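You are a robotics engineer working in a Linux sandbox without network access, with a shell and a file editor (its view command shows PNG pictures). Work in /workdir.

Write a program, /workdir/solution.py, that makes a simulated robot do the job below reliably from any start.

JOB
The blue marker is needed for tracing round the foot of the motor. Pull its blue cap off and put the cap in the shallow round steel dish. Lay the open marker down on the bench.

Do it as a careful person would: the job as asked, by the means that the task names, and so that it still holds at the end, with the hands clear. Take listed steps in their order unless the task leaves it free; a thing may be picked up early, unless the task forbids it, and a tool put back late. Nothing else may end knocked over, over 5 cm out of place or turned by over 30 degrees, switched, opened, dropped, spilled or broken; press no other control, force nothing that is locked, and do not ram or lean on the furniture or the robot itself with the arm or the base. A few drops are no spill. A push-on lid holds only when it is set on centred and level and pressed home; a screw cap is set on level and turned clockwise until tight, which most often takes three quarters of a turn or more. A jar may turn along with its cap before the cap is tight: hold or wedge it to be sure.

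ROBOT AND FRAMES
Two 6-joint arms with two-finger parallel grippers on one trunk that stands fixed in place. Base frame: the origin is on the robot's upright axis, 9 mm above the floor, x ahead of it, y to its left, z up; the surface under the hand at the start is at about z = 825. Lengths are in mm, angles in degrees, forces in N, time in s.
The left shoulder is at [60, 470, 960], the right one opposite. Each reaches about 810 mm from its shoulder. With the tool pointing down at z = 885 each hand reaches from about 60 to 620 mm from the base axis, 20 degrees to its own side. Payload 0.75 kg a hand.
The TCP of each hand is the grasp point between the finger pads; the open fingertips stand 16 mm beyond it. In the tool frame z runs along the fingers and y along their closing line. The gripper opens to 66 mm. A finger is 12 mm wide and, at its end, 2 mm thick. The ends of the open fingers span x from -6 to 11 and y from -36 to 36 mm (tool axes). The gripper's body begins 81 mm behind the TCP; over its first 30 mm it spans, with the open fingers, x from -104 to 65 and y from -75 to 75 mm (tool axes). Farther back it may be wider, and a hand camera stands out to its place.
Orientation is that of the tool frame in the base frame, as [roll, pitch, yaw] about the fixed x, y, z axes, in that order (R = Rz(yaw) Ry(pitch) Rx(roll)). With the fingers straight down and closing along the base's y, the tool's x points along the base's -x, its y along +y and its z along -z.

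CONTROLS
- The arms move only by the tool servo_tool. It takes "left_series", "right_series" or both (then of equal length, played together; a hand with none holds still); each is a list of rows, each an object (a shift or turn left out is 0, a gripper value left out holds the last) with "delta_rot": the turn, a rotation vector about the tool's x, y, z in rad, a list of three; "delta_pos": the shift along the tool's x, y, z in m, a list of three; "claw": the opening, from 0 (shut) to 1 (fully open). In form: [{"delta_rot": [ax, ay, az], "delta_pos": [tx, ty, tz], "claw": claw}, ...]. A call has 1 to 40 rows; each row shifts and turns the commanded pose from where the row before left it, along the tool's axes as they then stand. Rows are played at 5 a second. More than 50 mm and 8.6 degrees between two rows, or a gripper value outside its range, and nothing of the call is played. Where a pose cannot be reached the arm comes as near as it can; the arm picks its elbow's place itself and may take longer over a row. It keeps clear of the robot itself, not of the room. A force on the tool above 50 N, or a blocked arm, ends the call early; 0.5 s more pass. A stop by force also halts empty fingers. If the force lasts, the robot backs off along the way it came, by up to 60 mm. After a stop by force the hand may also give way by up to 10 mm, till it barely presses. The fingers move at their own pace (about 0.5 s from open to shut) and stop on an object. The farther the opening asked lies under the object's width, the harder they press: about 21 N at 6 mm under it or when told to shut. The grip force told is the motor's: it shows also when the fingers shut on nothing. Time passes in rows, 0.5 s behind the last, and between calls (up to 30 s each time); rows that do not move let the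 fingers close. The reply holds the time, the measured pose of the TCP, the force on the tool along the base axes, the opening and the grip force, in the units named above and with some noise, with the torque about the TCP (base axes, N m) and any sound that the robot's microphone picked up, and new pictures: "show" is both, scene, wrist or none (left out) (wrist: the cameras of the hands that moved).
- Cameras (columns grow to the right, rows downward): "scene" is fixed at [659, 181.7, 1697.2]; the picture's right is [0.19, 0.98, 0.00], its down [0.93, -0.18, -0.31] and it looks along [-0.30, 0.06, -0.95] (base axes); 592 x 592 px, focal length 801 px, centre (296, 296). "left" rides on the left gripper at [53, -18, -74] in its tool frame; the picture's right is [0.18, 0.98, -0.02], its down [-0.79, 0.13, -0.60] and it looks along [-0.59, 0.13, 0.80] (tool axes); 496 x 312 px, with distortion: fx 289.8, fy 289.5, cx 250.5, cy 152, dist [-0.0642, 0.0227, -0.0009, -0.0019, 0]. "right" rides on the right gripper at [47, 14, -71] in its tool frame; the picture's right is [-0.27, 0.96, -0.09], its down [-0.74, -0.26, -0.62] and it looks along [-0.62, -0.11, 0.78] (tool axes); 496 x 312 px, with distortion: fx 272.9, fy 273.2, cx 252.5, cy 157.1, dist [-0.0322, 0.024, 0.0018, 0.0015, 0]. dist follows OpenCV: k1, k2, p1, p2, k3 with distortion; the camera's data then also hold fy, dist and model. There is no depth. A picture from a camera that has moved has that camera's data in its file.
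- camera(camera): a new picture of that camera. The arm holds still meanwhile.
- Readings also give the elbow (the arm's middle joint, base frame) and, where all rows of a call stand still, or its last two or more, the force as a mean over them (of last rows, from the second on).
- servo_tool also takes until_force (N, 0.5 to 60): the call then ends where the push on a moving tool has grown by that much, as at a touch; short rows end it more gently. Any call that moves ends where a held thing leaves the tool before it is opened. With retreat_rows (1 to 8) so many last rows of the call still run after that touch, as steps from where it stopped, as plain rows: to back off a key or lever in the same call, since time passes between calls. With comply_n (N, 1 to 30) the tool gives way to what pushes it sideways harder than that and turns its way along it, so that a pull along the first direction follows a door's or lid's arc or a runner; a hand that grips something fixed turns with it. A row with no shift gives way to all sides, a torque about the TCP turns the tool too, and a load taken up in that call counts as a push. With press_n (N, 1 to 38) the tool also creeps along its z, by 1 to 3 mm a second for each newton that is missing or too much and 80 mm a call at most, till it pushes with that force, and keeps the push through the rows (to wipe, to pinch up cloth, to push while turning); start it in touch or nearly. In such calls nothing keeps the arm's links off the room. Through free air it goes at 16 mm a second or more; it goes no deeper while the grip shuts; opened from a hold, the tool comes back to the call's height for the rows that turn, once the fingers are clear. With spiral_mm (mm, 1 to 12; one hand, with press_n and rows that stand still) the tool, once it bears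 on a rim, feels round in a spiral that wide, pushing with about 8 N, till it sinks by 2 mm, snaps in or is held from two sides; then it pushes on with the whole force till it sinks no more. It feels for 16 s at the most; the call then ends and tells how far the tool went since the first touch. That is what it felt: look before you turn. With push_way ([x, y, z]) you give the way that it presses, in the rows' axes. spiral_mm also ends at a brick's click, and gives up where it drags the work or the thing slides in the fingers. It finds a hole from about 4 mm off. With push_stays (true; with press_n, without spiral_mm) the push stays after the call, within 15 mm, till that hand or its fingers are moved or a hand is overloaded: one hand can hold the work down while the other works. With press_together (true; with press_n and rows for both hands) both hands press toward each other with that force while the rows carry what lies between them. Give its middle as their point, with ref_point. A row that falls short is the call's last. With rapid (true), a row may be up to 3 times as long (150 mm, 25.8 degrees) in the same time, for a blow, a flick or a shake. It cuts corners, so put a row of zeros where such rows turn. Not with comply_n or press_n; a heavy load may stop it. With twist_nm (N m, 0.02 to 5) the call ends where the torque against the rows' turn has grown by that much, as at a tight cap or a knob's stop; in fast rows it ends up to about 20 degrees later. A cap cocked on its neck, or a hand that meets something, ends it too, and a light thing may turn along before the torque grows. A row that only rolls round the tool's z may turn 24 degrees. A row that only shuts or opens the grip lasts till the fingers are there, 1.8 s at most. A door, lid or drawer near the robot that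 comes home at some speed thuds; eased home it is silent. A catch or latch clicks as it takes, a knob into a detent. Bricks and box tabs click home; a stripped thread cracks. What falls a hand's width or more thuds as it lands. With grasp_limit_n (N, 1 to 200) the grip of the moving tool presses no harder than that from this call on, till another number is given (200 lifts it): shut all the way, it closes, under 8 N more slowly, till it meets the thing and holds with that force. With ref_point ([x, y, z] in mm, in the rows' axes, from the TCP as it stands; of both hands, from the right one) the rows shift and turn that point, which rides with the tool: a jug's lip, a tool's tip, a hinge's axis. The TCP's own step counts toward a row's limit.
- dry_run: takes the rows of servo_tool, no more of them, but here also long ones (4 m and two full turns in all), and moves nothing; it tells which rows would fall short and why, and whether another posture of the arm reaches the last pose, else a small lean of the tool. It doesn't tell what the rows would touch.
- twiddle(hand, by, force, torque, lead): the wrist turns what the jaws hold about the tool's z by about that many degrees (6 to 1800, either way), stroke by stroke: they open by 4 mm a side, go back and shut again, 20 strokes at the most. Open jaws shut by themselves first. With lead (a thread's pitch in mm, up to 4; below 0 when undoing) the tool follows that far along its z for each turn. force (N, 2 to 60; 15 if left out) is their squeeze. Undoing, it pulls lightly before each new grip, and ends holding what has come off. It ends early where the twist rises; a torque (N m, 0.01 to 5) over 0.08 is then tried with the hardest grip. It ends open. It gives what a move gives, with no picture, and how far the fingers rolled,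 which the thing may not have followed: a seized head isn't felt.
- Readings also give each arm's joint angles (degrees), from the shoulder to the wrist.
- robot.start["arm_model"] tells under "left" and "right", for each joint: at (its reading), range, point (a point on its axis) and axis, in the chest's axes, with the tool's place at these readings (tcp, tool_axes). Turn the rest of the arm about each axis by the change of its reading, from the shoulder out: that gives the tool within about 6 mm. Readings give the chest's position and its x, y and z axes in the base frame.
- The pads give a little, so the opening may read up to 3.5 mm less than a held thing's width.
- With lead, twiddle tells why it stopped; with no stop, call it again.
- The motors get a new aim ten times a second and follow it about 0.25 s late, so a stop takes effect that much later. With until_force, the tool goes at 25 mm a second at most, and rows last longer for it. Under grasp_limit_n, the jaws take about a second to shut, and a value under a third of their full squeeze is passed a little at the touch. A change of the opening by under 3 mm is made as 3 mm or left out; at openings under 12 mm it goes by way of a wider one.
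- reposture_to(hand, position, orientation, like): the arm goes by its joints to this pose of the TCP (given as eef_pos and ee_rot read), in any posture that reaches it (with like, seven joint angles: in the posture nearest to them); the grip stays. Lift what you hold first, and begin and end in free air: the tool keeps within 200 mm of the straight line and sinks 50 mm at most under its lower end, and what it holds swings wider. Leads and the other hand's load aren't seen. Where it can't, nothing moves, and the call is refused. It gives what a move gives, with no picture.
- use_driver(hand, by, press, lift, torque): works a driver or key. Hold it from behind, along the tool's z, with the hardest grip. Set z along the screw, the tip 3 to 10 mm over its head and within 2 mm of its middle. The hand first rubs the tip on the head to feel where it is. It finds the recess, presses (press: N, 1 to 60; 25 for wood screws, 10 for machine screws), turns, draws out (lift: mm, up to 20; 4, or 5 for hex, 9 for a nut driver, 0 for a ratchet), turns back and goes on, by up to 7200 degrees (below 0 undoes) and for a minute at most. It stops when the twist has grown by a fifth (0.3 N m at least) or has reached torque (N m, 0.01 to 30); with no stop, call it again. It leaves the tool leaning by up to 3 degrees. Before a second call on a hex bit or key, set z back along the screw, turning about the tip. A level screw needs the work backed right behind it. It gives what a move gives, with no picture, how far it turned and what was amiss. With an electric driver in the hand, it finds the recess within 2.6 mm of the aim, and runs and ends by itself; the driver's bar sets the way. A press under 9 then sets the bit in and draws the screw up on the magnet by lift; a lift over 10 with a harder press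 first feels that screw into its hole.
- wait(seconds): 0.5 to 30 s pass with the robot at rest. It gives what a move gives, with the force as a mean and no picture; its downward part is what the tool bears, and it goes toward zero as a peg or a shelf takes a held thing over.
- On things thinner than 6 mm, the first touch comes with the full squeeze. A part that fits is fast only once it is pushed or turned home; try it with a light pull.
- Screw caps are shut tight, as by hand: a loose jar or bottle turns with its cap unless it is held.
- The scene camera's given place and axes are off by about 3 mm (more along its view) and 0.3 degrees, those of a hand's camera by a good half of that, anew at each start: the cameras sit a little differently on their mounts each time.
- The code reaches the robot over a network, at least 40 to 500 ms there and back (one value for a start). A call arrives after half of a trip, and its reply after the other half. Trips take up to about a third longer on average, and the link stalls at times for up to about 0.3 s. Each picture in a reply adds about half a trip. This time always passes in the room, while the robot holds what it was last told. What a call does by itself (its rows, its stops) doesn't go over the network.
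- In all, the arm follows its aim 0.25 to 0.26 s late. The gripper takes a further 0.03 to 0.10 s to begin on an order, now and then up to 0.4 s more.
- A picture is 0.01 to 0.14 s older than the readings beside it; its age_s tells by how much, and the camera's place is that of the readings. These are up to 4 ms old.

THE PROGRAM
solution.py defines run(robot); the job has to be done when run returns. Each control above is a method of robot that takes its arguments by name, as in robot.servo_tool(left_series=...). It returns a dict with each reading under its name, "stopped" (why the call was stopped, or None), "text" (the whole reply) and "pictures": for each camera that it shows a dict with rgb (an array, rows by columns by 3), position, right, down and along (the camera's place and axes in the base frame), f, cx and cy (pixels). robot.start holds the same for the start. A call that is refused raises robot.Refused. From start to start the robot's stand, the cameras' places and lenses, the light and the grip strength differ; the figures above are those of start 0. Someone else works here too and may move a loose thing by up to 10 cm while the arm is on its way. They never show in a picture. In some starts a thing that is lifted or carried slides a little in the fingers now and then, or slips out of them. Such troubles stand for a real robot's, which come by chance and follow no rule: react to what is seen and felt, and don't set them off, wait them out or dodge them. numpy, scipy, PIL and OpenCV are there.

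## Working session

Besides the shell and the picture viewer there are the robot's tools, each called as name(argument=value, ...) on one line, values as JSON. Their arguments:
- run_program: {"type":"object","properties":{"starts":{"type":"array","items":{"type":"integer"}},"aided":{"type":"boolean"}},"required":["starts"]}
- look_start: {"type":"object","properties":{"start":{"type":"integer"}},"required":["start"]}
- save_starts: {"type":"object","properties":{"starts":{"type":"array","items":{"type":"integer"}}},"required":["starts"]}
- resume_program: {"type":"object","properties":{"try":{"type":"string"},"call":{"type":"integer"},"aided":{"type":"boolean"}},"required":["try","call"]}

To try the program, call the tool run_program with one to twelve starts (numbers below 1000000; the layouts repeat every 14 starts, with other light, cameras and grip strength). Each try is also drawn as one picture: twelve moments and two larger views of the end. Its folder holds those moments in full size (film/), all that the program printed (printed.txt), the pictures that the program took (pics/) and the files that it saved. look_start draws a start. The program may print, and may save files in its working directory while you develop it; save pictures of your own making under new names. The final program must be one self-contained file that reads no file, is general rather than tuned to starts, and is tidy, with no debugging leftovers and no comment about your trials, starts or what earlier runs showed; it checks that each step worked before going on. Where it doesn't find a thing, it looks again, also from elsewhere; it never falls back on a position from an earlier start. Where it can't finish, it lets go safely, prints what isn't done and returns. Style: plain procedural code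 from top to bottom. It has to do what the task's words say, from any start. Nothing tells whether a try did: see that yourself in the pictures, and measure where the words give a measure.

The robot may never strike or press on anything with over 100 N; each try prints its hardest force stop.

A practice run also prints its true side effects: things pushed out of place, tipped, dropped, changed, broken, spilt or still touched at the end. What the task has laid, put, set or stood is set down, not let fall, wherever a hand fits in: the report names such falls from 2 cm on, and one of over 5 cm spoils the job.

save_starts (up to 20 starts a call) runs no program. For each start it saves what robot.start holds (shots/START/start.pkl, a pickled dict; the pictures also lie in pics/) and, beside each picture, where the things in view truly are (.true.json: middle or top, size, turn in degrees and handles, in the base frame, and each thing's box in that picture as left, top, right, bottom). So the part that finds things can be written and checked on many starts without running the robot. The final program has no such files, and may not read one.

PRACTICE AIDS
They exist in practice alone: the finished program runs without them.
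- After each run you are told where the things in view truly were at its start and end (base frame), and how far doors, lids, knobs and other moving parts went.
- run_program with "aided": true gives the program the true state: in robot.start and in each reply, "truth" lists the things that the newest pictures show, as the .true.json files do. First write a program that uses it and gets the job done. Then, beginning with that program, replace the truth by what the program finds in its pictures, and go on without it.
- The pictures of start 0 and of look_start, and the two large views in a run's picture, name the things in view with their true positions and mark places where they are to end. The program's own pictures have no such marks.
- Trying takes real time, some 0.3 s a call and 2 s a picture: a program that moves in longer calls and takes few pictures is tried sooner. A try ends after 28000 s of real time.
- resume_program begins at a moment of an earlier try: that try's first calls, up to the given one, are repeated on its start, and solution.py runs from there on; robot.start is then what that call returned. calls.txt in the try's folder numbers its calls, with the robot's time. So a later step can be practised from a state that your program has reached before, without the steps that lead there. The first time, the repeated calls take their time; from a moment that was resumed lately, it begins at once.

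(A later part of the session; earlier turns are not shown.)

```bash
cd /workdir; mkdir -p dev; cat > solution.py <<'EOF'
import numpy as np, pickle
from scipy.spatial.transform import Rotation as Ro
np.set_printoptions(precision=1,suppress=True,linewidth=200)
LOG=[]
def pose(r,h): return np.array(r[h+'_eef_pos'],float), Ro.from_euler('xyz',r[h+'_ee_rot'],degrees=True).as_matrix()
def frame(az,tilt):
    return Ro.from_euler('z',az,degrees=True).as_matrix()@Ro.from_euler('y',180-tilt,degrees=True).as_matrix()
def run(robot):
    cmd={h:pose(robot.start,h) for h in('left','right')}
    def go(h,p,R,claw=None,step=30,still=0,**kw):
        p0,R0=cmd[h]; rv=Ro.from_matrix(R0.T@R).as_rotvec()
        n=max(1,int(np.ceil(np.linalg.norm(p-p0)/step)),int(np.ceil(np.degrees(np.linalg.norm(rv))/6)))
        rows=[]
        for i in range(n):
            Ri=R0@Ro.from_rotvec(rv*i/n).as_matrix()
            row=dict(delta_pos=(Ri.T@(p-p0)/n/1000).tolist(),delta_rot=(rv/n).tolist())
            if claw is not None: row['claw']=claw
            rows.append(row)
        rows+=[{} for _ in range(still)]
        r=robot.servo_tool(**{h+'_series':rows},**kw)
        cmd[h]=(p,R); q,Q=pose(r,h)
        print(f"t{r['time']:.1f}",h,'cmd',p,'err',q-p,np.degrees(Ro.from_matrix(Q@R.T).as_rotvec()),'F',r[h+'_force'],'op',r[h+'_opening'],r[h+'_gripper_force'],r['stopped'],r[h+'_joint angles'])
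        LOG.append(r)
        return r
    LOG.append(robot.start)
    T={t['name']:t for t in robot.start['truth']}
    m=np.array(T['blue marker']['centre']); az=T['blue marker']['yaw']-90
    u=np.array([np.cos(np.radians(az)),np.sin(np.radians(az)),0]); Z=np.array([0,0,1.])
    h='right' if m[1]<30 else 'left'
    g=m-12*u
    r=go(h,g-70*u+150*Z,frame(az,10),show='both')
    print(r['text'])
    r=go(h,g-70*u+150*Z,frame(az,10),still=3)
    r=go(h,g-50*u+110*Z,frame(az,20),show='both')
    r=go(h,g-30*u+80*Z,frame(az,35),show='both')
    r=go(h,g-20*u+50*Z,frame(az,40),show='both',claw=0.6)
    for z in (40,34,28,24,20,17,14,11,8):
        r=go(h,g-10*u+z*Z,frame(az,40),still=2,show='wrist' if z in(28,20,8) else 'none')
    r=go(h,g-10*u+14*Z,frame(az,40),still=2)
    r=go(h,g-10*u+14*Z,frame(az,40),claw=0,still=3,show='both')
    r=go(h,g-10*u+70*Z,frame(az,40),step=10,show='both')
    print([t for t in r['truth'] if 'marker' in t['name']])
    s=1 if h=='right' else -1
    r=go(h,np.array([480,-30*s,m[2]+110]),frame(90*s,50),show='both')
    print([t for t in r['truth'] if 'marker' in t['name']])
    o='left' if h=='right' else 'right'
    r=go(o,np.array([480,130*s,m[2]+150]),frame(-90*s,55),show='both')
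    r=go(o,np.array([480,80*s,m[2]+130]),frame(-90*s,55),show='both')
    pickle.dump(LOG,open('log.pkl','wb'))
EOF
python3 - <<'EOF'
import re
s=open('/workdir/solution.py').read()
s=s.replace("    g=m-12*u\n","    g=m-12*u\n    o='left' if h=='right' else 'right'\n    go(o,np.array([350,330*(1 if o=='left' else -1),m[2]+230]),frame(-40*(1 if o=='left' else -1),20))\n")
open('/workdir/solution.py','w').write(s)
EOF
```

```text
(no output)
```

run_program(starts=[1], aided=true)

```text
start 1: the program ran to its end; ended at 41 s after 21 calls; force stops 0; side effects: none; picture: runs/003_start1/film.png
truly, at the start (base frame, mm): blue marker middle [561.0, 17.0, 800.0], turned 97.0 degrees; steel parts dish middle [365.0, 5.0, 829.0], turned -109.0 degrees; yellow pliers middle [552.0, 88.0, 799.0], turned -153.0 degrees; pliers handle middle [548.0, 63.0, 799.0], turned to 0.0 degrees (shut 0.0, open 32.0); spray can cap middle [638.0, 77.0, 901.0], turned -172.0 degrees; spray button middle [638.0, 77.0, 906.0], slid to -0.0 (shut 0.0, open 3.0); measuring jug middle [570.0, -312.0, 864.0], turned 127.0 degrees; thin drill bit middle [552.0, 267.0, 811.0], turned 87.0 degrees; wide-head screw middle [543.0, 300.0, 812.0], turned 139.0 degrees; cutting oil can middle [638.0, 77.0, 845.0], turned -172.0 degrees; marker cap middle [608.0, 23.0, 800.0], turned 97.0 degrees; slim screw middle [610.0, 307.0, 811.0], turned -167.0 degrees; drill battery middle [680.0, 197.0, 844.0], turned -146.0 degrees
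truly, at the end (base frame, mm): blue marker middle [561.0, 17.0, 800.0], turned 97.0 degrees; yellow pliers middle [552.0, 88.0, 799.0], turned -153.0 degrees; steel parts dish middle [365.0, 5.0, 829.0], turned -109.0 degrees; pliers handle middle [548.0, 63.0, 799.0], turned to 0.0 degrees (shut 0.0, open 32.0); spray can cap middle [638.0, 77.0, 901.0], turned -172.0 degrees; spray button middle [638.0, 77.0, 906.0], slid to -0.0 (shut 0.0, open 3.0); cutting oil can middle [638.0, 77.0, 845.0], turned -172.0 degrees; marker cap middle [608.0, 23.0, 800.0], turned 97.0 degrees; thin drill bit middle [552.0, 267.0, 811.0], turned 87.0 degrees; drill battery middle [680.0, 197.0, 844.0], turned -146.0 degrees; wide-head screw middle [543.0, 300.0, 812.0], turned 139.0 degrees; slim screw middle [610.0, 307.0, 811.0], turned -167.0 degrees; measuring jug middle [570.0, -312.0, 864.0], turned 127.0 degrees; orange tumbler bowl middle [821.0, -30.0, 869.0], turned -139.0 degrees; drill torque collar middle [854.0, 226.0, 836.0], turned to 120.0 degrees (shut 0.0, open 300.0); drill chuck middle [873.0, 198.0, 836.0], turned to 1172.4 degrees (shut 0.0, open 1440.0)
truly, parts that move: pliers handle turns from 0 (shut) to 32 (open) degrees: 0 at the start, 0 to 0 on the way, 0 at the end; spray button slides from 0 (shut) to 3 (open) mm: -0 at the start, -0 to -0 on the way, -0 at the end; black turntable top turns from 0 (shut) to 360 (open) degrees: -0 at the start, -0 to -0 on the way, -0 at the end; drill trigger slides from 0 (shut) to 7 (open) mm: -0 at the start, -0 to -0 on the way, -0 at the end; drill torque collar turns from 0 (shut) to 300 (open) degrees: 120 at the start, 120 to 120 on the way, 120 at the end; drill chuck turns from 0 (shut) to 1440 (open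) degrees: 1172.4 at the start, 1172.4 to 1172.4 on the way, 1172.4 at the end
.1, 4.0] op 40.0 0.1 None [54.0, 49.6, 0.0, 62.4, -38.1, 47.6, 69.4]
t18.0 right cmd [539.2  14.3 824. ] err [-36.8 -31.   11.3] [-0.2  2.3 -1.4] F [-7.3, -10.9, 3.7] op 40.0 0.1 None [54.0, 50.0, 0.0, 62.4, -38.3, 47.4, 69.8]
t19.4 right cmd [539.2  14.3 820. ] err [-36.6 -30.8  11.9] [-0.2  2.2 -1.3] F [-8.4, -10.8, 4.6] op 40.0 0.0 None [54.0, 50.3, 0.0, 62.4, -38.6, 47.1, 70.1]
t21.1 right cmd [539.2  14.3 817. ] err [-36.6 -30.7  11.4] [-0.2  2.2 -1.3] F [-8.6, -11.4, 4.7] op 40.0 0.1 None [54.0, 50.7, 0.0, 62.4, -38.8, 46.8, 70.4]
t22.5 right cmd [539.2  14.3 814. ] err [-36.1 -29.7  12.8] [ 0.   2.1 -1.3] F [-6.1, -5.7, 5.2] op 40.0 0.1 None [54.0, 50.9, 0.0, 62.4, -39.0, 46.4, 70.7]
t23.9 right cmd [539.2  14.3 811. ] err [-35.8 -29.2  13.9] [ 0.3  1.9 -1.3] F [-0.2, 0.8, 6.3] op 40.0 0.1 None [54.0, 51.1, 0.0, 62.4, -39.3, 46.0, 71.2]
t25.4 right cmd [539.2  14.3 808. ] err [-35.8 -29.6  12.9] [ 0.1  2.1 -1.3] F [-2.9, -4.0, 6.2] op 40.0 0.0 None [54.0, 51.5, 0.0, 62.4, -39.4, 45.9, 71.4]
t27.0 right cmd [539.2  14.3 814. ] err [-36.  -29.5   6.7] [ 0.1  2.1 -1.2] F [0.0, 0.6, 0.9] op 40.0 0.1 None [54.0, 51.5, 0.0, 62.4, -39.3, 45.9, 71.2]
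t28.9 right cmd [539.2  14.3 814. ] err [-36.1 -29.7   6.5] [-0.   2.2 -1.2] F [1.9, 2.6, -0.3] op 0.0 25.9 None [53.9, 51.5, 0.0, 62.4, -39.2, 45.9, 71.1]
t31.3 right cmd [539.2  14.3 870. ] err [-37.2 -33.8 -19.9] [-2.   3.7 -1.1] F [-0.2, -1.7, -10.0] op 0.0 26.0 None [53.8, 49.2, 0.0, 60.1, -35.4, 51.4, 65.1]
[{'name': 'blue marker', 'centre': [561.0, 17.0, 800.0], 'size': [16.0, 16.0, 114.0], 'yaw': 97.0, 'tilt': 90, 'foot_top_z': [790.0, 810.0]}, {'name': 'marker cap', 'centre': [608.0, 23.0, 800.0], 'size': [16.0, 16.0, 36.0], 'yaw': 97.0, 'tilt': 90, 'foot_top_z': [789.0, 811.0]}]
t35.3 right cmd [480. -30. 910.] err [-35.9 -28.8   4.4] [-0.6  2.4 -1.7] F [-10.0, -5.1, -1.2] op 0.0 25.8 None [34.0, 30.1, 0.0, 88.9, 59.9, 46.9, -90.9]
[{'name': 'blue marker', 'centre': [561.0, 17.0, 800.0], 'size': [16.0, 16.0, 114.0], 'yaw': 97.0, 'tilt': 90, 'foot_top_z': [790.0, 810.0]}, {'name': 'marker cap', 'centre': [608.0, 23.0, 800.0], 'size': [16.0, 16.0, 36.0], 'yaw': 97.0, 'tilt': 90, 'foot_top_z': [789.0, 811.0]}]
t38.9 left cmd [480. 130. 950.] err [0.  2.2 2.4] [-0.1  0.2  0.1] F [-14.8, 6.5, -0.3] op 66.0 0.0 None [22.5, 26.5, 0.0, 90.3, 64.0, 57.5, -101.7]
t40.5 left cmd [480.  80. 930.] err [-1.1  2.8  3.1] [-0.1 -0.1 -0.3] F [-14.0, 9.3, 1.9] op 66.0 0.0 None [28.0, 31.7, 0.0, 85.3, 65.2, 53.1, -99.9]
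```

```bash
cd /workdir; head -32 runs/003_start1/printed.txt | cut -c1-260; ls runs/003_start1 runs/003_start1/pics; head -5 runs/003_start1/calls.txt | cut -c1-300
```

```text
t2.3 left cmd [ 350.  330. 1030.] err [ 1.9 -1.9 -2.9] [-0.1  0.7 -0.1] F [12.0, -5.4, 4.0] op 66.0 0.0 None [21.9, -17.8, 0.0, 117.1, 7.3, 62.4, -20.4]
t4.7 right cmd [479.6   7.  950. ] err [-33.  -28.4   0. ] [-0.7  2.6 -1.5] F [9.4, 11.3, -1.5] op 66.0 0.0 None [51.1, 57.8, 0.0, 17.0, -5.6, 100.3, 44.2]
time: 4.7
left_eef_pos: [352.1, 329.1, 1026.5]
left_ee_rot: [-179.3, 19.7, 140.3]
left_force: [12.3, -5.5, 4.9]
left_moment: [0.21, 0.3, -0.01]
left_opening: 66.0
left_gripper_force: 0.1
left_joint angles: [21.7, -18.0, 0.0, 117.4, 7.6, 62.3, -20.7]
left_elbow: [27.0, 483.2, 1264.0]
right_eef_pos: [446.6, -21.4, 950.0]
right_ee_rot: [-179.6, 7.3, -174.4]
right_force: [9.4, 11.3, -1.5]
right_moment: [-0.23, 0.31, 0.0]
right_opening: 66.0
right_gripper_force: 0.0
right_joint angles: [51.1, 57.8, 0.0, 17.0, -5.6, 100.3, 44.2]
right_elbow: [239.0, -248.1, 1070.0]
right hand out of reach, approached as far as the arm can: row 7 (row 7: the arm is stretched; short by 18.0 mm and 1.0 degrees)
right joints allow a turn about the tool's z of: [130.0, -210.0]
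chest position: [-0.1, -0.0, 960.2]
chest axes: [[1.0, 0.0, 0.0], [0.0, 1.0, 0.0], [0.0, 0.0, 1.0]]
t6.7 right cmd [479.6   7.  950. ] err [-33.2 -29.3   9.8] [-0.3  2.3 -1.4] F [-7.0, -8.8, -1.8] op 66.0 0.1 None [51.1, 57.8, 0.0, 15.2, -5.6, 101.6, 44.1]
t8.1 right cmd [499.5   9.4 910. ] err [-34.4 -34.5 -14.7] [-2.2  3.9 -1.4] F [18.0, 22.2, -0.8] op 66.0 0.0 None [51.8, 49.6, 0.0, 44.5, -12.9, 76.2, 47.8]
t9.9 right cmd [519.3  11.9 880. ] err [-35.6 -33.6 -13.1] [-1.8  3.7 -1.7] F [17.9, 25.2, -3.4] op 66.0 0.0 None [54.1, 46.6, 0.0, 59.9, -28.7, 56.3, 60.7]
t11.6 right cmd [529.2  13.1 850. ] err [-32.8 -31.3  13.9] [ 0.1  1.9 -1.6] F [3.7, 5.4, 5.0] op 40.0 0.1 None [54.5, 46.4, 0.0, 63.7, -37.6, 49.3, 69.0]
t13.4 right cmd [539.2  14.3 840. ] err [-37.6 -32.    8.9] [-0.3  2.3 -1.4] F [-14.4, -17.3, 3.7] op 40.0 0.1 None [54.0, 48.5, 0.0, 62.4, -37.5, 48.7, 68.6]
t14.9 right cmd [539.2  14.3 834. ] err [-37.8 -31.8  10. ] [-0.3  2.4 -1.4] F [-12.2, -18.0, 3.6] op 40.0 0.2 None [54.0, 49.0, 0.0, 62.4, -37.6, 48.3, 68.8]
t16.4 right cmd [539.2  14.3 828. ] err [-37.1 -30.9  10.9] [-0.2  2.3 -1.3] F [-7.5, -10.1, 4.0] op 40.0 0.1 None [54.0, 49.6, 0.0, 62.4, -38.1, 47.6, 69.4]
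t18.0 right cmd [539.2  14.3 824. ] err [-36.8 -31.   11.3] [-0.2  2.3 -1.4] F [-7.3, -10.9, 3.7] op 40.0 0.1 None [54.0, 50.0, 0.0, 62.4, -38.3, 47.4, 69.8]
t19.4 right cmd [539.2  14.3 820. ] err [-36.6 -30.8  11.9] [-0.2  2.2 -1.3] F [-8.4, -10.8, 4.6] op 40.0 0.0 None [54.0, 50.3, 0.0, 62.4, -38.6, 47.1, 70.1]
runs/003_start1:
calls.txt
film
film.png
log.pkl
pics
printed.txt
solution.py

runs/003_start1/pics:
000_left.json
000_left.png
000_right.json
000_right.png
000_scene.json
000_scene.png
002_right.json
002_right.png
002_scene.json
002_scene.png
004_right.json
004_right.png
004_scene.json
004_scene.png
005_right.json
005_right.png
005_scene.json
005_scene.png
006_right.json
006_right.png
006_scene.json
006_scene.png
009_right.json
009_right.png
012_right.json
012_right.png
017_right.json
017_right.png
019_right.json
019_right.png
019_scene.json
019_scene.png
020_right.json
020_right.png
020_scene.json
020_scene.png
021_right.json
021_right.png
021_scene.json
021_scene.png
022_left.json
022_left.png
022_scene.json
022_scene.png
023_left.json
023_left.png
023_scene.json
023_scene.png
1 2.3 s servo_tool
2 4.7 s servo_tool
3 6.7 s servo_tool
4 8.1 s servo_tool
5 9.9 s servo_tool
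```

View /workdir/runs/003_start1/film.png

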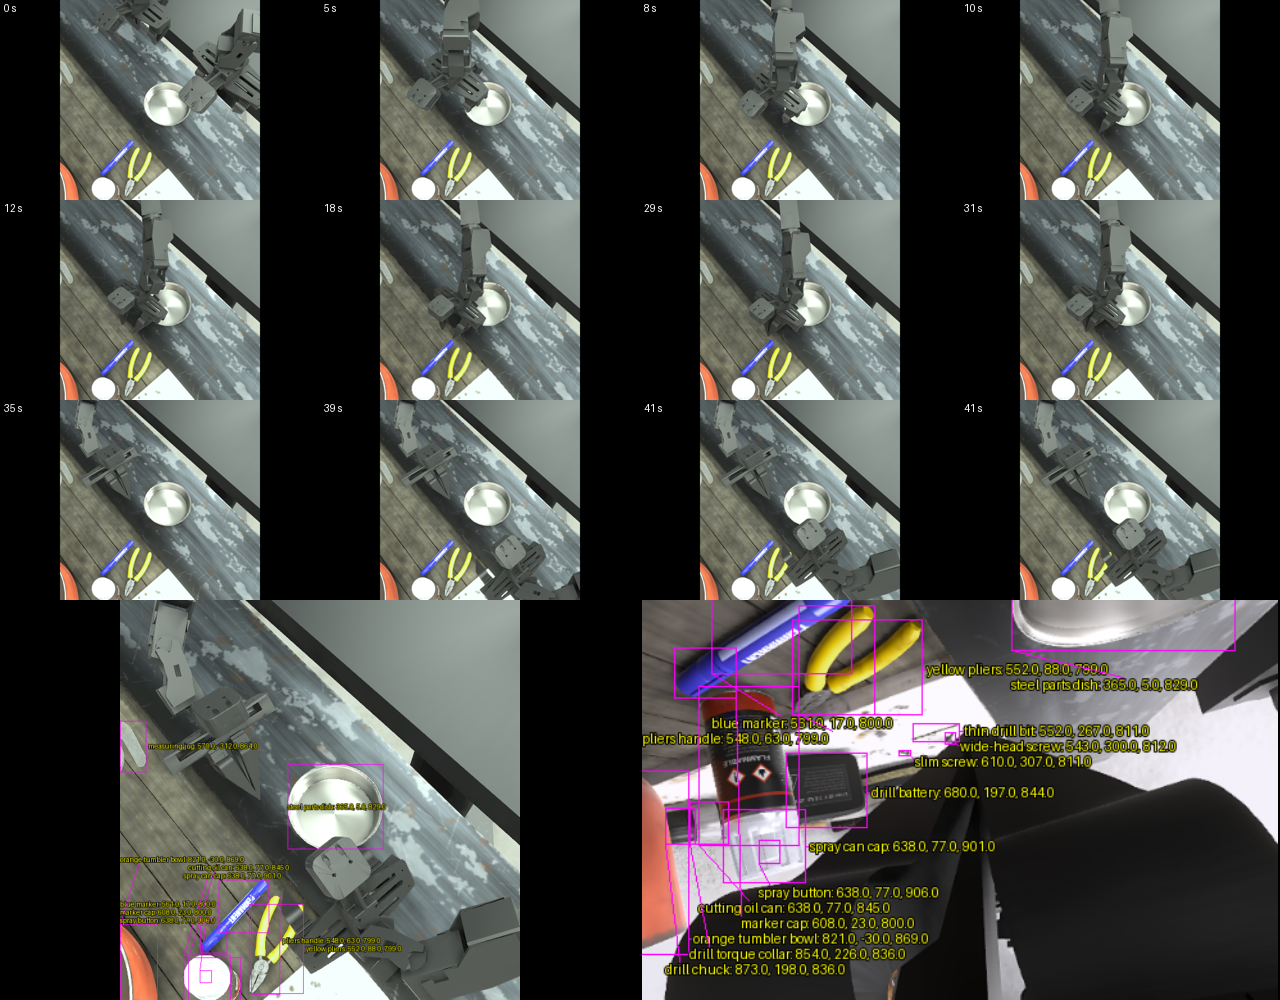

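```bash
cd /workdir; cat > dev/kin.py <<'EOF'
import numpy as np
from scipy.spatial.transform import Rotation as Ro
SIDE={'left':1,'right':-1}
L1=np.hypot(300,59.55);OFF=np.arctan2(59.55,300);L2=300.;L3=200.
def rot(a,d): return Ro.from_euler(a,d,degrees=True).as_matrix()
def pose(r,h): return np.array(r[h+'_eef_pos'],float), Ro.from_euler('xyz',r[h+'_ee_rot'],degrees=True).as_matrix()
def frame(az,tilt): return rot('z',az)@rot('y',180-tilt)
def fk(h,q):
    S=np.array([60,470*SIDE[h],960.])
    A=rot('z',q[0]); e=S+A@rot('y',q[1]+np.degrees(OFF))@[0,0,L1]
    B=A@rot('y',q[1]+q[2]); w=e+B@[0,0,L2]
    R=B@rot('ZYZ',q[3:6])
    return w+R@[0,0,L3],R
def ik(h,p,R):
    S=np.array([60,470*SIDE[h],960.]); w=p-R[:,2]*L3-S
    d=np.linalg.norm(w); a=np.degrees(np.arctan2(w[1],w[0]))
    el=np.arccos(np.clip((d*d-L1*L1-L2*L2)/(2*L1*L2),-1,1))
    up=np.arctan2(np.hypot(w[0],w[1]),w[2])-np.arctan2(L2*np.sin(el),L1+L2*np.cos(el))
    q=[a,np.degrees(up-OFF),np.degrees(el+OFF)]
    B=rot('z',a)@rot('y',q[1]+q[2])
    return np.r_[q,Ro.from_matrix(B.T@R).as_euler('ZYZ',degrees=True)],d
EOF
python3 - <<'EOF'
import sys;sys.path.insert(0,'/workdir/dev')
from kin import *
import pickle
np.set_printoptions(precision=2,suppress=True,linewidth=200)
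L=pickle.load(open('/workdir/runs/003_start1/log.pkl','rb'))
for r in L[::4]:
  for h in SIDE:
    print(h,ik(h,*pose(r,h))[0],r[h+'_joint angles'])
def jac(h,q):
    p,R=fk(h,q);J=np.zeros((6,6))
    for i in range(6):
        d=q.copy();d[i]+=1e-3;p2,R2=fk(h,d)
        J[:3,i]=(p2-p)/1000/np.radians(1e-3);J[3:,i]=Ro.from_matrix(R2@R.T).as_rotvec()/np.radians(1e-3)
    return J
h='right'
for r in L:
    q=ik(h,*pose(r,h))[0]
    print(r['time'],q,jac(h,q).T@np.r_[r[h+'_force'],r[h+'_moment']])
EOF
```

```text
left [-51.71  15.86  70.76   0.12  94.17 -51.69] [51.7, 15.9, 0.0, 70.8, 0.0, 94.2, 51.6]
right [51.39 14.44 83.17 -0.06 83.12 51.4 ] [51.4, 14.5, 0.0, 83.2, -0.1, 83.1, 51.3]
left [-21.65 -17.96 117.35  -7.54  62.22  20.61] [21.7, -18.0, 0.0, 117.4, 7.6, 62.3, -20.7]
right [ 51.83  49.61  44.49 -12.95  76.27  47.91] [51.8, 49.6, 0.0, 44.5, -12.9, 76.2, 47.8]
left [-21.65 -17.96 117.35  -7.54  62.22  20.61] [21.7, -18.0, 0.0, 117.4, 7.6, 62.3, -20.7]
right [ 54.02  48.95  62.48 -37.77  48.24  68.99] [54.0, 49.0, 0.0, 62.4, -37.6, 48.3, 68.8]
left [-21.65 -17.96 117.35  -7.54  62.22  20.61] [21.7, -18.0, 0.0, 117.4, 7.6, 62.3, -20.7]
right [ 54.    50.61  62.54 -38.93  46.68  70.62] [54.0, 50.7, 0.0, 62.4, -38.8, 46.8, 70.4]
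left [-21.65 -17.96 117.35  -7.54  62.22  20.61] [21.7, -18.0, 0.0, 117.4, 7.6, 62.3, -20.7]
right [ 53.98  51.48  62.46 -39.42  45.81  71.39] [54.0, 51.5, 0.0, 62.4, -39.3, 45.9, 71.2]
left [-22.46  26.46  90.34 -64.    57.55 101.71] [22.5, 26.5, 0.0, 90.3, 64.0, 57.5, -101.7]
right [ 33.85  30.02  88.93  60.07  47.02 -91.18] [33.9, 30.1, 0.0, 88.9, 60.0, 47.0, -91.2]
0.0 [51.39 14.44 83.17 -0.06 83.12 51.4 ] [0.04 0.12 0.14 0.06 0.01 0.03]
2.3 [51.39 14.44 83.17 -0.06 83.12 51.4 ] [0.09 0.68 1.81 0.11 0.67 0.02]
4.7 [ 51.09  57.88  16.78  -5.57 100.44  44.27] [ 0.15  1.11 -0.92  0.15 -2.53 -0.03]
6.7 [ 51.05  57.94  14.76  -5.6  101.83  44.04] [-0.23  0.62  1.33  0.    1.83  0.01]
8.1 [ 51.83  49.61  44.49 -12.95  76.27  47.91] [ 0.93 -0.96 -5.44 -0.07 -5.2  -0.03]
9.9 [ 54.1   46.56  59.89 -28.87  56.33  60.94] [ 2.42 -0.44 -6.36 -0.34 -5.22  0.05]
11.6 [ 54.49  46.31  63.75 -37.72  49.3   69.17] [ 0.41 -3.35 -3.13 -0.62 -0.92 -0.01]
13.4 [ 54.01  48.47  62.46 -37.59  48.56  68.71] [-1.39  0.58  5.02  0.56  4.19 -0.03]
14.9 [ 54.02  48.95  62.48 -37.77  48.24  68.99] [-2.71  0.66  4.92  0.45  4.23  0.06]
16.4 [ 54.01  49.56  62.39 -38.11  47.66  69.52] [-1.36 -0.59  2.35  0.2   2.52  0.05]
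18.0 [ 53.99  49.94  62.38 -38.34  47.42  69.92] [-1.82 -0.27  2.66  0.18  2.71  0.05]
19.4 [ 53.99  50.26  62.5  -38.7   46.98  70.28] [-1.24 -0.76  2.48  0.23  2.63  0.03]
21.1 [ 54.    50.61  62.54 -38.93  46.68  70.62] [-1.4  -0.7   2.62  0.21  2.74  0.02]
22.5 [ 54.01  50.9   62.34 -39.05  46.46  70.83] [-0.04 -1.79  0.79  0.12  1.56  0.04]
23.9 [ 54.01  51.07  62.49 -39.43  45.98  71.4 ] [ 0.16 -3.64 -2.01 -0.36  0.07  0.05]
25.4 [ 53.98  51.5   62.37 -39.41  45.91  71.43] [-0.73 -2.8  -0.43 -0.26  1.1   0.02]
27.0 [ 53.98  51.48  62.46 -39.42  45.81  71.39] [ 0.46 -0.9  -0.72 -0.1  -0.47 -0.02]
28.9 [ 53.97  51.49  62.43 -39.29  45.88  71.21] [ 0.44 -0.52 -1.05 -0.15 -0.84 -0.  ]
31.3 [ 53.79  49.16  60.22 -35.42  51.32  65.21] [-0.38  6.05  3.62  0.73  0.32 -0.05]
35.3 [ 33.96  30.06  88.91  59.95  46.95 -90.96] [ 1.9   0.98  3.3  -0.81  1.56 -0.06]
38.9 [ 33.85  30.02  88.93  60.07  47.02 -91.18] [ 0.77  1.09  2.44 -0.78  0.79 -0.08]
40.5 [ 33.85  30.02  88.93  60.07  47.02 -91.18] [ 1.32  0.59  1.83 -0.52  0.73 -0.1 ]
```

```bash
cd /workdir; cat dev/kin.py > solution.py; cat >> solution.py <<'EOF'
import pickle
np.set_printoptions(precision=1,suppress=True,linewidth=200)
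LOG=[]
def run(robot):
    cmd={h:pose(robot.start,h) for h in('left','right')}
    def go(h,p,R,claw=None,step=30,still=0,**kw):
        p0,R0=cmd[h]; rv=Ro.from_matrix(R0.T@R).as_rotvec()
        n=max(1,int(np.ceil(np.linalg.norm(p-p0)/step)),int(np.ceil(np.degrees(np.linalg.norm(rv))/6)))
        rows=[]
        for i in range(n):
            Ri=R0@Ro.from_rotvec(rv*i/n).as_matrix()
            row=dict(delta_pos=(Ri.T@(p-p0)/n/1000).tolist(),delta_rot=(rv/n).tolist())
            if claw is not None: row['claw']=claw
            rows.append(row)
        rows+=[{} for _ in range(still)]
        r=robot.servo_tool(**{h+'_series':rows},**kw)
        cmd[h]=(p,R); q,Q=pose(r,h)
        r['cmd']=dict(cmd); r['hand']=h
        print(f"t{r['time']:.1f}",h[0],'cmd',p,'err',q-p,'dq',ik(h,p,R)[0]-ik(h,p0,R0)[0],'lag',ik(h,p,R)[0]-ik(h,q,Q)[0],'F',r[h+'_force'],'op',r[h+'_opening'],r[h+'_gripper_force'],r['stopped'],'reach' in r['text'])
        LOG.append(r)
        return r
    def tiltfor(h,p,az,t0):
        for t in range(t0,80):
            q,d=ik(h,p,frame(az,t))
            if d<570 and q[1]<64: return frame(az,t)
    LOG.append(robot.start)
    T={t['name']:t for t in robot.start['truth']}
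    m=np.array(T['blue marker']['centre']); az=T['blue marker']['yaw']-90
    u=np.array([np.cos(np.radians(az)),np.sin(np.radians(az)),0]); Z=np.array([0,0,1.])
    h='right' if m[1]<30 else 'left'
    s=1 if h=='right' else -1
    g=m-12*u
    o='left' if h=='right' else 'right'
    go(o,np.array([350,330*s,m[2]+230]),frame(-40*s,20))
    for b,z in((80,150),(40,110),(20,70)):
        p=g-b*u+z*Z
        r=go(h,p,tiltfor(h,p,az,25),show='both')
    R=tiltfor(h,g-10*u+20*Z,az,35)
    r=go(h,g-10*u+50*Z,R,show='both',claw=0.6)
    for z in (40,30,24,20,17,14,11,8,5,2,-1):
        r=go(h,g-10*u+z*Z,R,still=2,show='wrist' if z in(30,-1) else 'none')
    r=go(h,g-10*u+8*Z,R,still=2)
    r=go(h,g-10*u+8*Z,R,claw=0,still=3,show='both')
    r=go(h,g-10*u+90*Z,R,step=10,show='both')
    print([t for t in r['truth'] if 'marker' in t['name']])
    X=np.array([m[0]-130,0,m[2]+120]);Y=np.array([0,s,0.])
    r=go(h,g-60*u+130*Z,R,step=10)
    r=go(h,X-30*Y,frame(90*s,50),show='both')
    print([t for t in r['truth'] if 'marker' in t['name']])
    r=go(o,X+130*Y+40*Z,frame(-90*s,50),show='both')
    r=go(o,X+70*Y+30*Z,frame(-90*s,50),show='both')
    pickle.dump(LOG,open('log.pkl','wb'))
EOF
```

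```text
(no output)
```

run_program(starts=[1,4], aided=true)

```text
start 1: the program ran to its end; ended at 45 s after 23 calls; force stops 0; side effects: none; picture: runs/004_start1/film.png
truly, at the start (base frame, mm): blue marker middle [561.0, 17.0, 800.0], turned 97.0 degrees; steel parts dish middle [365.0, 5.0, 829.0], turned -109.0 degrees; yellow pliers middle [552.0, 88.0, 799.0], turned -153.0 degrees; pliers handle middle [548.0, 63.0, 799.0], turned to 0.0 degrees (shut 0.0, open 32.0); spray can cap middle [638.0, 77.0, 901.0], turned -172.0 degrees; spray button middle [638.0, 77.0, 906.0], slid to -0.0 (shut 0.0, open 3.0); measuring jug middle [570.0, -312.0, 864.0], turned 127.0 degrees; thin drill bit middle [552.0, 267.0, 811.0], turned 87.0 degrees; wide-head screw middle [543.0, 300.0, 812.0], turned 139.0 degrees; cutting oil can middle [638.0, 77.0, 845.0], turned -172.0 degrees; marker cap middle [608.0, 23.0, 800.0], turned 97.0 degrees; slim screw middle [610.0, 307.0, 811.0], turned -167.0 degrees; drill battery middle [680.0, 197.0, 844.0], turned -146.0 degrees
truly, at the end (base frame, mm): blue marker middle [560.0, 22.0, 800.0], turned 92.0 degrees; steel parts dish middle [365.0, 6.0, 829.0], turned -110.0 degrees; yellow pliers middle [552.0, 88.0, 799.0], turned -153.0 degrees; pliers handle middle [548.0, 63.0, 799.0], turned to 0.0 degrees (shut 0.0, open 32.0); spray can cap middle [638.0, 77.0, 901.0], turned -172.0 degrees; spray button middle [638.0, 77.0, 906.0], slid to -0.0 (shut 0.0, open 3.0); marker cap middle [608.0, 24.0, 800.0], turned 92.0 degrees; cutting oil can middle [638.0, 77.0, 845.0], turned -172.0 degrees; thin drill bit middle [552.0, 267.0, 811.0], turned 87.0 degrees; wide-head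 screw middle [543.0, 300.0, 812.0], turned 139.0 degrees; drill battery middle [680.0, 197.0, 844.0], turned -146.0 degrees; measuring jug middle [570.0, -312.0, 864.0], turned 127.0 degrees; slim screw middle [610.0, 307.0, 811.0], turned -167.0 degrees; short screw middle [556.0, 398.0, 812.0], turned -50.0 degrees; orange tumbler bowl middle [821.0, -30.0, 869.0], turned -139.0 degrees; grey motor lead middle [669.0, 398.0, 915.0]
truly, parts that move: pliers handle turns from 0 (shut) to 32 (open) degrees: 0 at the start, 0 to 0 on the way, 0 at the end; spray button slides from 0 (shut) to 3 (open) mm: -0 at the start, -0 to -0 on the way, -0 at the end; black turntable top turns from 0 (shut) to 360 (open) degrees: -0 at the start, -0 to -0 on the way, -0 at the end; drill trigger slides from 0 (shut) to 7 (open) mm: -0 at the start, -0 to -0 on the way, -0 at the end; drill battery release key turns from 0 (shut) to 12 (open) degrees: -0 at the start, -0 to -0 on the way, -0 at the end
ag [ 0.5  1.   0.6 -0.2 -0.2  0.3] F [-10.8, -17.8, 11.1] op 40.0 0.1 None False
t22.0 r cmd [539.2  14.3 808. ] err [ 7.1  0.1 17.3] dq [ 0.   0.3 -0.1 -0.2 -0.2  0.3] lag [ 0.5  1.   0.8 -0.3 -0.3  0.2] F [-10.3, -15.8, 11.2] op 40.0 0.1 None False
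t23.5 r cmd [539.2  14.3 805. ] err [ 7.6  0.4 20. ] dq [ 0.   0.3 -0.1 -0.2 -0.2  0.3] lag [ 0.5  1.3  0.6  0.2 -0.2 -0. ] F [0.6, -2.2, 11.8] op 40.0 0.1 None False
t24.9 r cmd [539.2  14.3 802. ] err [ 8.4  0.1 22. ] dq [ 0.   0.3 -0.1 -0.2 -0.1  0.3] lag [ 0.5  1.4  0.8 -0.  -0.4  0.3] F [-8.2, -15.6, 12.8] op 40.0 0.1 None False
t26.4 r cmd [539.2  14.3 799. ] err [ 9.3 -0.2 23.5] dq [ 0.   0.3 -0.1 -0.2 -0.1  0.3] lag [ 0.6  1.6  0.6  0.2 -0.1  0.1] F [-5.3, -11.3, 12.3] op 40.0 0.1 None False
t28.0 r cmd [539.2  14.3 808. ] err [ 9.1 -0.5 13.7] dq [ 0.  -1.   0.2  0.7  0.4 -0.9] lag [ 0.7  0.6  0.7  0.5  0.4 -0.8] F [0.4, -7.2, 8.2] op 40.0 0.0 None False
t29.9 r cmd [539.2  14.3 808. ] err [ 8.1  0.1 16.3] dq [0. 0. 0. 0. 0. 0.] lag [ 0.6  0.8  1.2 -0.6 -0.2  0.7] F [-9.4, -18.4, 8.9] op 0.0 26.1 None False
t32.9 r cmd [539.2  14.3 890. ] err [ -1.8  -1.8 -27.6] dq [ 0.  -7.5 -1.4  6.6  5.6 -9.7] lag [ 0.  -2.7  0.8 -0.6 -0.3  1. ] F [-1.4, -2.9, -7.6] op 0.0 25.3 None False
[{'name': 'blue marker', 'centre': [560.0, 22.0, 800.0], 'size': [16.0, 16.0, 114.0], 'yaw': 92.0, 'tilt': 90, 'foot_top_z': [790.0, 810.0]}, {'name': 'marker cap', 'centre': [608.0, 24.0, 800.0], 'size': [16.0, 16.0, 36.0], 'yaw': 92.0, 'tilt': 90, 'foot_top_z': [789.0, 811.0]}]
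t35.5 r cmd [489.5   8.2 930. ] err [  1.    1.6 -19.8] dq [  4.  -11.   13.   -2.4   1.6   5.3] lag [ 0.1 -2.4  1.2 -0.7 -0.2  0.9] F [15.6, 22.0, -4.7] op 0.0 25.9 None False
t39.1 r cmd [431. -30. 920.] err [-1.4  0.4  4.4] dq [ -21.2  -12.4   24.6  110.7   -6.6 -167.6] lag [-0.3  0.8 -0.6 -0.1  0.7 -0. ] F [-14.5, -9.9, 1.3] op 0.0 25.8 None False
[{'name': 'blue marker', 'centre': [560.0, 22.0, 800.0], 'size': [16.0, 16.0, 114.0], 'yaw': 92.0, 'tilt': 90, 'foot_top_z': [790.0, 810.0]}, {'name': 'marker cap', 'centre': [608.0, 24.0, 800.0], 'size': [16.0, 16.0, 36.0], 'yaw': 92.0, 'tilt': 90, 'foot_top_z': [789.0, 811.0]}]
t42.3 l cmd [431. 130. 960.] err [-1.6  3.8  4.4] dq [ -4.7  36.8 -18.  -52.1  -9.4  76.8] lag [-0.3  1.1 -0.8  0.1 -0.  -0.1] F [-13.6, 7.4, -0.5] op 66.0 0.0 None False
t44.1 l cmd [431.  70. 950.] err [-2.6  2.5  4.4] dq [-6.9  5.9 -7.4  0.5 -4.5 -5.7] lag [-0.2  0.9 -0.8  0.6 -0.4 -0.7] F [-13.3, 9.7, 0.3] op 66.0 0.0 None False

start 4: the program ran to its end; ended at 44 s after 23 calls; force stops 0; side effects: marker is still touched; picture: runs/004_start4/film.png
truly, at the start (base frame, mm): blue marker middle [754.0, 368.0, 900.0], turned 102.0 degrees; steel parts dish middle [528.0, 384.0, 932.0], turned -71.0 degrees; yellow pliers middle [737.0, 446.0, 899.0], turned -148.0 degrees; pliers handle middle [735.0, 418.0, 899.0], turned to 0.0 degrees (shut 0.0, open 32.0)
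truly, at the end (base frame, mm): blue marker middle [635.0, 83.0, 1004.0], turned 21.0 degrees; marker cap middle [653.0, 32.0, 1010.0], turned 21.0 degrees; measuring jug middle [794.0, -11.0, 974.0], turned 121.0 degrees; steel parts dish middle [528.0, 384.0, 932.0], turned -71.0 degrees; vice jaw middle [865.0, -293.0, 965.0], slid to -0.0 (shut 0.0, open 84.0); pliers handle middle [735.0, 418.0, 899.0], turned to 0.0 degrees (shut 0.0, open 32.0); yellow pliers middle [737.0, 446.0, 899.0], turned -148.0 degrees; spray can cap middle [855.0, 471.0, 1013.0], turned 171.0 degrees; cutting oil can middle [855.0, 471.0, 950.0], turned 171.0 degrees
truly, parts that move: pliers handle turns from 0 (shut) to 32 (open) degrees: 0 at the start, 0 to 0 on the way, 0 at the end; spray button slides from 0 (shut) to 3 (open) mm: -0 at the start, -0 to -0 on the way, -0 at the end; vice jaw slides from 0 (shut) to 84 (open) mm: -0 at the start, -0 to -0 on the way, -0 at the end
 0.6  0.4 -0.6 -0.6] F [5.5, -1.9, 7.1] op 40.1 0.1 None False
t22.1 l cmd [732.5 363.4 908. ] err [ 0.8 -2.4  8.4] dq [ 0.   0.2  0.3  0.2 -0.4 -0.3] lag [ 0.2  0.3  0.9  0.4 -0.8 -0.6] F [5.3, -2.2, 10.1] op 39.8 0.0 None False
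t23.4 l cmd [732.5 363.4 905. ] err [ 1.2 -2.4 11.3] dq [ 0.   0.2  0.3  0.2 -0.4 -0.3] lag [ 0.2  0.5  1.1  0.4 -0.9 -0.5] F [0.5, -0.8, 9.3] op 39.8 0.0 None False
t24.8 l cmd [732.5 363.4 902. ] err [ 1.7 -2.4 13.8] dq [ 0.   0.2  0.3  0.2 -0.4 -0.3] lag [ 0.2  0.7  1.1  0.2 -0.9 -0.6] F [11.7, -4.6, 14.9] op 39.4 0.0 None False
t26.4 l cmd [732.5 363.4 899. ] err [ 2.4 -2.9 16.8] dq [ 0.   0.2  0.2  0.2 -0.4 -0.3] lag [ 0.2  0.7  1.4  0.3 -1.  -0.8] F [5.8, -5.1, 15.4] op 39.4 0.1 None False
t27.9 l cmd [732.5 363.4 908. ] err [ 2.  -2.8  8.2] dq [ 0.  -0.5 -0.8 -0.6  1.2  0.8] lag [ 0.2  0.3  0.7 -0.  -0.1 -0.2] F [-13.8, 2.8, 5.2] op 39.8 0.0 None False
t29.6 l cmd [732.5 363.4 908. ] err [ 1.4 -5.6  7.7] dq [0. 0. 0. 0. 0. 0.] lag [ 0.4  0.4  0.5  0.1  0.2 -0. ] F [-9.6, 1.6, 4.3] op 15.4 33.2 None False
t32.4 l cmd [732.5 363.4 990. ] err [-0.8 -2.2 -8.1] dq [  0.   -1.9 -12.1  -4.8  12.9   7.3] lag [ 0.2 -0.5 -0.2 -0.1 -0.   0.3] F [-20.6, 5.7, -5.7] op 15.4 33.3 None False
[{'name': 'blue marker', 'centre': [751.0, 369.0, 965.0], 'size': [18.0, 18.0, 128.0], 'yaw': 101.0, 'tilt': 91, 'foot_top_z': [952.0, 978.0]}, {'name': 'marker cap', 'centre': [804.0, 380.0, 964.0], 'size': [18.0, 18.0, 40.0], 'yaw': 101.0, 'tilt': 91, 'foot_top_z': [951.0, 976.0]}]
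t34.9 l cmd [ 683.6  353.  1030. ] err [  3.    0.8 -25.3] dq [ -2.4 -13.4  16.3   2.4  -1.8  -4.1] lag [-0.2 -2.6  0.7  0.3 -0.5 -0.2] F [30.0, -8.7, 2.8] op 15.4 33.0 None False
t38.6 l cmd [ 624.   30. 1020.] err [13.6 70.4  1.6] dq [-10.6  29.1 -45.8 -66.9  27.6  95.8] lag [-3.2  5.4 -6.4 -9.9 10.5 14.9] F [-16.7, 7.1, -2.0] op 15.1 32.6 None True
[{'name': 'blue marker', 'centre': [636.0, 82.0, 1005.0], 'size': [18.0, 18.0, 128.0], 'yaw': 22.0, 'tilt': 84, 'foot_top_z': [987.0, 1023.0]}, {'name': 'marker cap', 'centre': [654.0, 32.0, 1011.0], 'size': [18.0, 18.0, 40.0], 'yaw': 22.0, 'tilt': 84, 'foot_top_z': [997.0, 1025.0]}]
t42.0 r cmd [ 624. -130. 1060.] err [-26.5 -21.9   9.3] dq [ -3.7  76.2 -86.8  40.5   8.9 -44.5] lag [ 0.5  5.1 -5.   2.9  1.2 -3.9] F [-14.9, -3.8, -2.7] op 66.0 0.0 None True
t43.2 r cmd [ 624.  -70. 1050.] err [-25.3 -81.3  18.2] dq [ 5.3  1.5  0.  -1.9 -4.6  2.4] lag [ 5.8  6.1 -4.4  1.  -3.4 -1.7] F [-10.6, -3.5, -1.9] op 66.0 0.1 None True
```

```bash
cd /workdir; head -13 runs/004_start1/printed.txt | cut -c1-175; head -13 runs/004_start4/printed.txt | cut -c1-175
cat > dev/mont.py <<'EOF'
import sys,glob
from PIL import Image, ImageDraw
out=sys.argv[1];cols=int(sys.argv[2]);fs=sys.argv[3:]
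ims=[Image.open(f).convert('RGB') for f in fs]
w=max(i.size[0] for i in ims)
rows=[ims[i:i+cols] for i in range(0,len(ims),cols)]
H=[max(i.size[1] for i in r) for r in rows]
im=Image.new('RGB',(w*cols,sum(H)))
for k,(a,f) in enumerate(zip(ims,fs)):
    ImageDraw.Draw(a).text((5,5),f.replace('runs/','').replace('pics/',''),fill=(255,255,0))
    im.paste(a,((k%cols)*w,sum(H[:k//cols])))
im.save(out)
EOF
python3 dev/mont.py view/a.png 3 runs/004_start1/pics/0{02,03,04,05,16,18}_right.png runs/004_start4/pics/0{02,03,04,05,16,19}_left.png
```

```text
t2.3 l cmd [ 350.  330. 1030.] err [ 1.9 -1.9 -2.9] dq [ 29.7 -34.7  46.7  -7.  -31.8  71.9] lag [-0.1 -1.   0.4  0.5 -0.1 -0.2] F [12.0, -5.4, 4.0] op 66.0 0.0 None False
t4.7 r cmd [469.7   5.8 950. ] err [-1.6 -4.1  3.7] dq [  6.   28.9 -32.1 -29.2 -18.5   6.8] lag [ 0.1  0.9 -0.8 -0.3 -0.5  0.1] F [-13.1, -21.9, -2.9] op 66.0 0.0 None False
t6.4 r cmd [509.4  10.7 910. ] err [-2.   0.4  4.6] dq [-1.4  5.6  0.6 -9.7 -9.8  6.8] lag [-0.1  0.4  0.2 -0.6 -0.6  0.5] F [-7.6, -8.0, 2.7] op 66.0 0.1 None False
t8.0 r cmd [529.2  13.1 870. ] err [-0.8  0.2  6.8] dq [-0.8  5.2 -0.2 -7.1 -5.7  6.5] lag [ 0.   0.8 -0.1 -0.8 -0.2  0.7] F [-6.2, -8.8, 4.2] op 66.0 0.0 None False
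t9.9 r cmd [539.2  14.3 850. ] err [-0.5  0.9  6.4] dq [-0.2  2.9 -0.3 -5.7 -2.8  5.2] lag [-0.1  0.8 -0.4  0.   0.1  0. ] F [-6.5, -8.6, 3.4] op 40.0 0.0 None False
t11.7 r cmd [539.2  14.3 840. ] err [-0.1  0.8  6. ] dq [ 0.   0.9  0.1 -0.8 -0.7  1.2] lag [-0.1  0.5  0.1 -0.2 -0.2  0.1] F [-2.8, -2.9, 5.1] op 40.0 0.1 None False
t13.1 r cmd [539.2  14.3 830. ] err [ 2.   1.  13.2] dq [ 0.   1.   0.  -0.8 -0.6  1.1] lag [ 0.1  1.1 -0.1  0.1 -0.1 -0.2] F [-8.7, -12.1, 10.4] op 40.0 0.0 None False
t14.8 r cmd [539.2  14.3 824. ] err [ 4.1  0.6 17.8] dq [ 0.   0.6 -0.  -0.5 -0.4  0.7] lag [ 0.2  1.5 -0.   0.2 -0.  -0.5] F [-7.0, -13.5, 10.7] op 40.0 0.1 None False
t16.2 r cmd [539.2  14.3 820. ] err [ 6.1  0.7 20.3] dq [ 0.   0.4 -0.  -0.3 -0.2  0.4] lag [ 0.4  1.5  0.4  0.1 -0.1 -0.4] F [-9.1, -14.9, 12.5] op 40.0 0.1 None False
t17.7 r cmd [539.2  14.3 817. ] err [ 7.6  0.2 21.2] dq [ 0.   0.3 -0.  -0.2 -0.2  0.3] lag [ 0.5  1.4  0.6  0.3 -0.1 -0.5] F [-8.5, -15.2, 11.2] op 40.0 0.1 None False
t19.1 r cmd [539.2  14.3 814. ] err [ 6.7 -1.1 13.1] dq [ 0.   0.3 -0.  -0.2 -0.2  0.3] lag [ 0.5  0.8  0.6  0.  -0.2 -0. ] F [-3.6, -8.8, 6.6] op 40.0 0.0 None False
t20.6 r cmd [539.2  14.3 811. ] err [ 6.7 -0.8 15.2] dq [ 0.   0.3 -0.1 -0.2 -0.2  0.3] lag [ 0.5  1.   0.6 -0.2 -0.2  0.3] F [-10.8, -17.8, 11.1] op 40.0 0.1 None False
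t22.0 r cmd [539.2  14.3 808. ] err [ 7.1  0.1 17.3] dq [ 0.   0.3 -0.1 -0.2 -0.2  0.3] lag [ 0.5  1.   0.8 -0.3 -0.3  0.2] F [-10.3, -15.8, 11.2] op 40.0 0.1 None False
t3.1 r cmd [ 350. -330. 1130.] err [ 0.9 -0.8 -2.8] dq [-41.9 -66.2  84.    6.2 -37.7 -81.6] lag [ 0.7 -0.2 -0.3 -0.9  0.2  0.3] F [10.2, 4.7, 8.3] op 66.0 0.1 None False
t6.3 l cmd [ 664.   348.9 1050. ] err [-3.1  1.8 -1.8] dq [ -0.5  46.1 -48.3  18.1 -29.6 -15.8] lag [-0.1  0.4 -0.8  0.3 -0.3 -0.3] F [-22.9, 7.5, -6.9] op 66.0 0.0 None False
t7.7 l cmd [ 703.1  357.2 1010. ] err [-1.2 -2.3  4.6] dq [  1.2   5.3   1.    4.4 -11.3  -3.2] lag [ 0.   0.3  0.4  1.  -0.4 -0.6] F [3.8, -2.3, 6.3] op 66.0 0.0 None False
t9.1 l cmd [722.7 361.3 970. ] err [-3.  -2.4 -2. ] dq [ 0.8  5.  -0.8  1.5 -4.9 -1.6] lag [ 0.2  0.  -0.   0.8 -0.8 -0.4] F [-24.3, 6.7, -2.5] op 66.0 0.1 None False
t10.8 l cmd [732.5 363.4 950. ] err [-1.  -1.6 -0.8] dq [ 0.6  3.8 -3.6 -1.1  0.4  1.1] lag [ 0.1 -0.   0.   0.2 -0.3 -0.3] F [-29.6, 6.8, -3.9] op 40.1 0.1 None False
t12.4 l cmd [732.5 363.4 940. ] err [ 0.8 -2.5  4.6] dq [ 0.   0.3  1.4  0.6 -1.5 -0.9] lag [ 0.2 -0.2  1.2  0.5 -0.9 -0.7] F [3.6, -1.4, 7.3] op 40.1 0.0 None False
t13.8 l cmd [732.5 363.4 930. ] err [-0.3 -2.2  0.9] dq [ 0.   0.4  1.2  0.6 -1.5 -0.9] lag [ 0.2 -0.2  0.6  0.4 -0.7 -0.5] F [6.8, -2.7, 5.6] op 40.1 0.1 None False
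t15.2 l cmd [732.5 363.4 924. ] err [ 0.7 -2.2  3.7] dq [ 0.   0.3  0.7  0.4 -0.9 -0.5] lag [ 0.2 -0.1  1.   0.4 -0.7 -0.5] F [5.8, -1.4, 7.2] op 40.1 0.1 None False
t16.6 l cmd [732.5 363.4 920. ] err [ 0.3 -1.9  4.1] dq [ 0.   0.2  0.4  0.3 -0.6 -0.4] lag [ 0.1  0.1  0.7  0.5 -0.6 -0.6] F [5.1, -1.2, 7.0] op 40.1 0.0 None False
t18.0 l cmd [732.5 363.4 917. ] err [ 0.3 -2.   4.5] dq [ 0.   0.1  0.3  0.2 -0.4 -0.3] lag [ 0.2  0.   0.8  0.4 -0.7 -0.6] F [4.6, -2.8, 6.3] op 40.1 0.0 None False
t19.4 l cmd [732.5 363.4 914. ] err [ 0.1 -2.   4.3] dq [ 0.   0.2  0.3  0.2 -0.4 -0.3] lag [ 0.2  0.1  0.6  0.4 -0.7 -0.5] F [3.4, -1.4, 5.5] op 40.1 0.1 None False
t20.7 l cmd [732.5 363.4 911. ] err [ 0.3 -2.2  5.5] dq [ 0.   0.2  0.3  0.2 -0.4 -0.3] lag [ 0.1  0.2  0.6  0.4 -0.6 -0.6] F [5.5, -1.9, 7.1] op 40.1 0.1 None False
t22.1 l cmd [732.5 363.4 908. ] err [ 0.8 -2.4  8.4] dq [ 0.   0.2  0.3  0.2 -0.4 -0.3] lag [ 0.2  0.3  0.9  0.4 -0.8 -0.6] F [5.3, -2.2, 10.1] op 39.8 0.0 None FalseTraceback (most recent call last):
  File "/workdir/dev/mont.py", line 4, in <module>
    ims=[Image.open(f).convert('RGB') for f in fs]
         ~~~~~~~~~~^^^
    fp = builtins.open(filename, "rb")
FileNotFoundError: [Errno 2] No such file or directory: 'runs/004_start1/pics/016_right.png'
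```

View /workdir/view/a.png

```text
The path /workdir/view/a.png does not exist. Please provide a valid path.
```

```bash
cd /workdir; python3 dev/mont.py view/a.png 4 $(ls runs/004_start1/pics/*_right.png | sed -n 2,9p) $(ls runs/004_start4/pics/*_left.png | sed -n 2,9p);  python3 dev/mont.py view/b.png 3 $(ls runs/004_start1/pics/*_scene.png | sed -n '5p;6p;10p') $(ls runs/004_start4/pics/*_scene.png | sed -n '2p;6p;10p')
```

```text
(no output)
```

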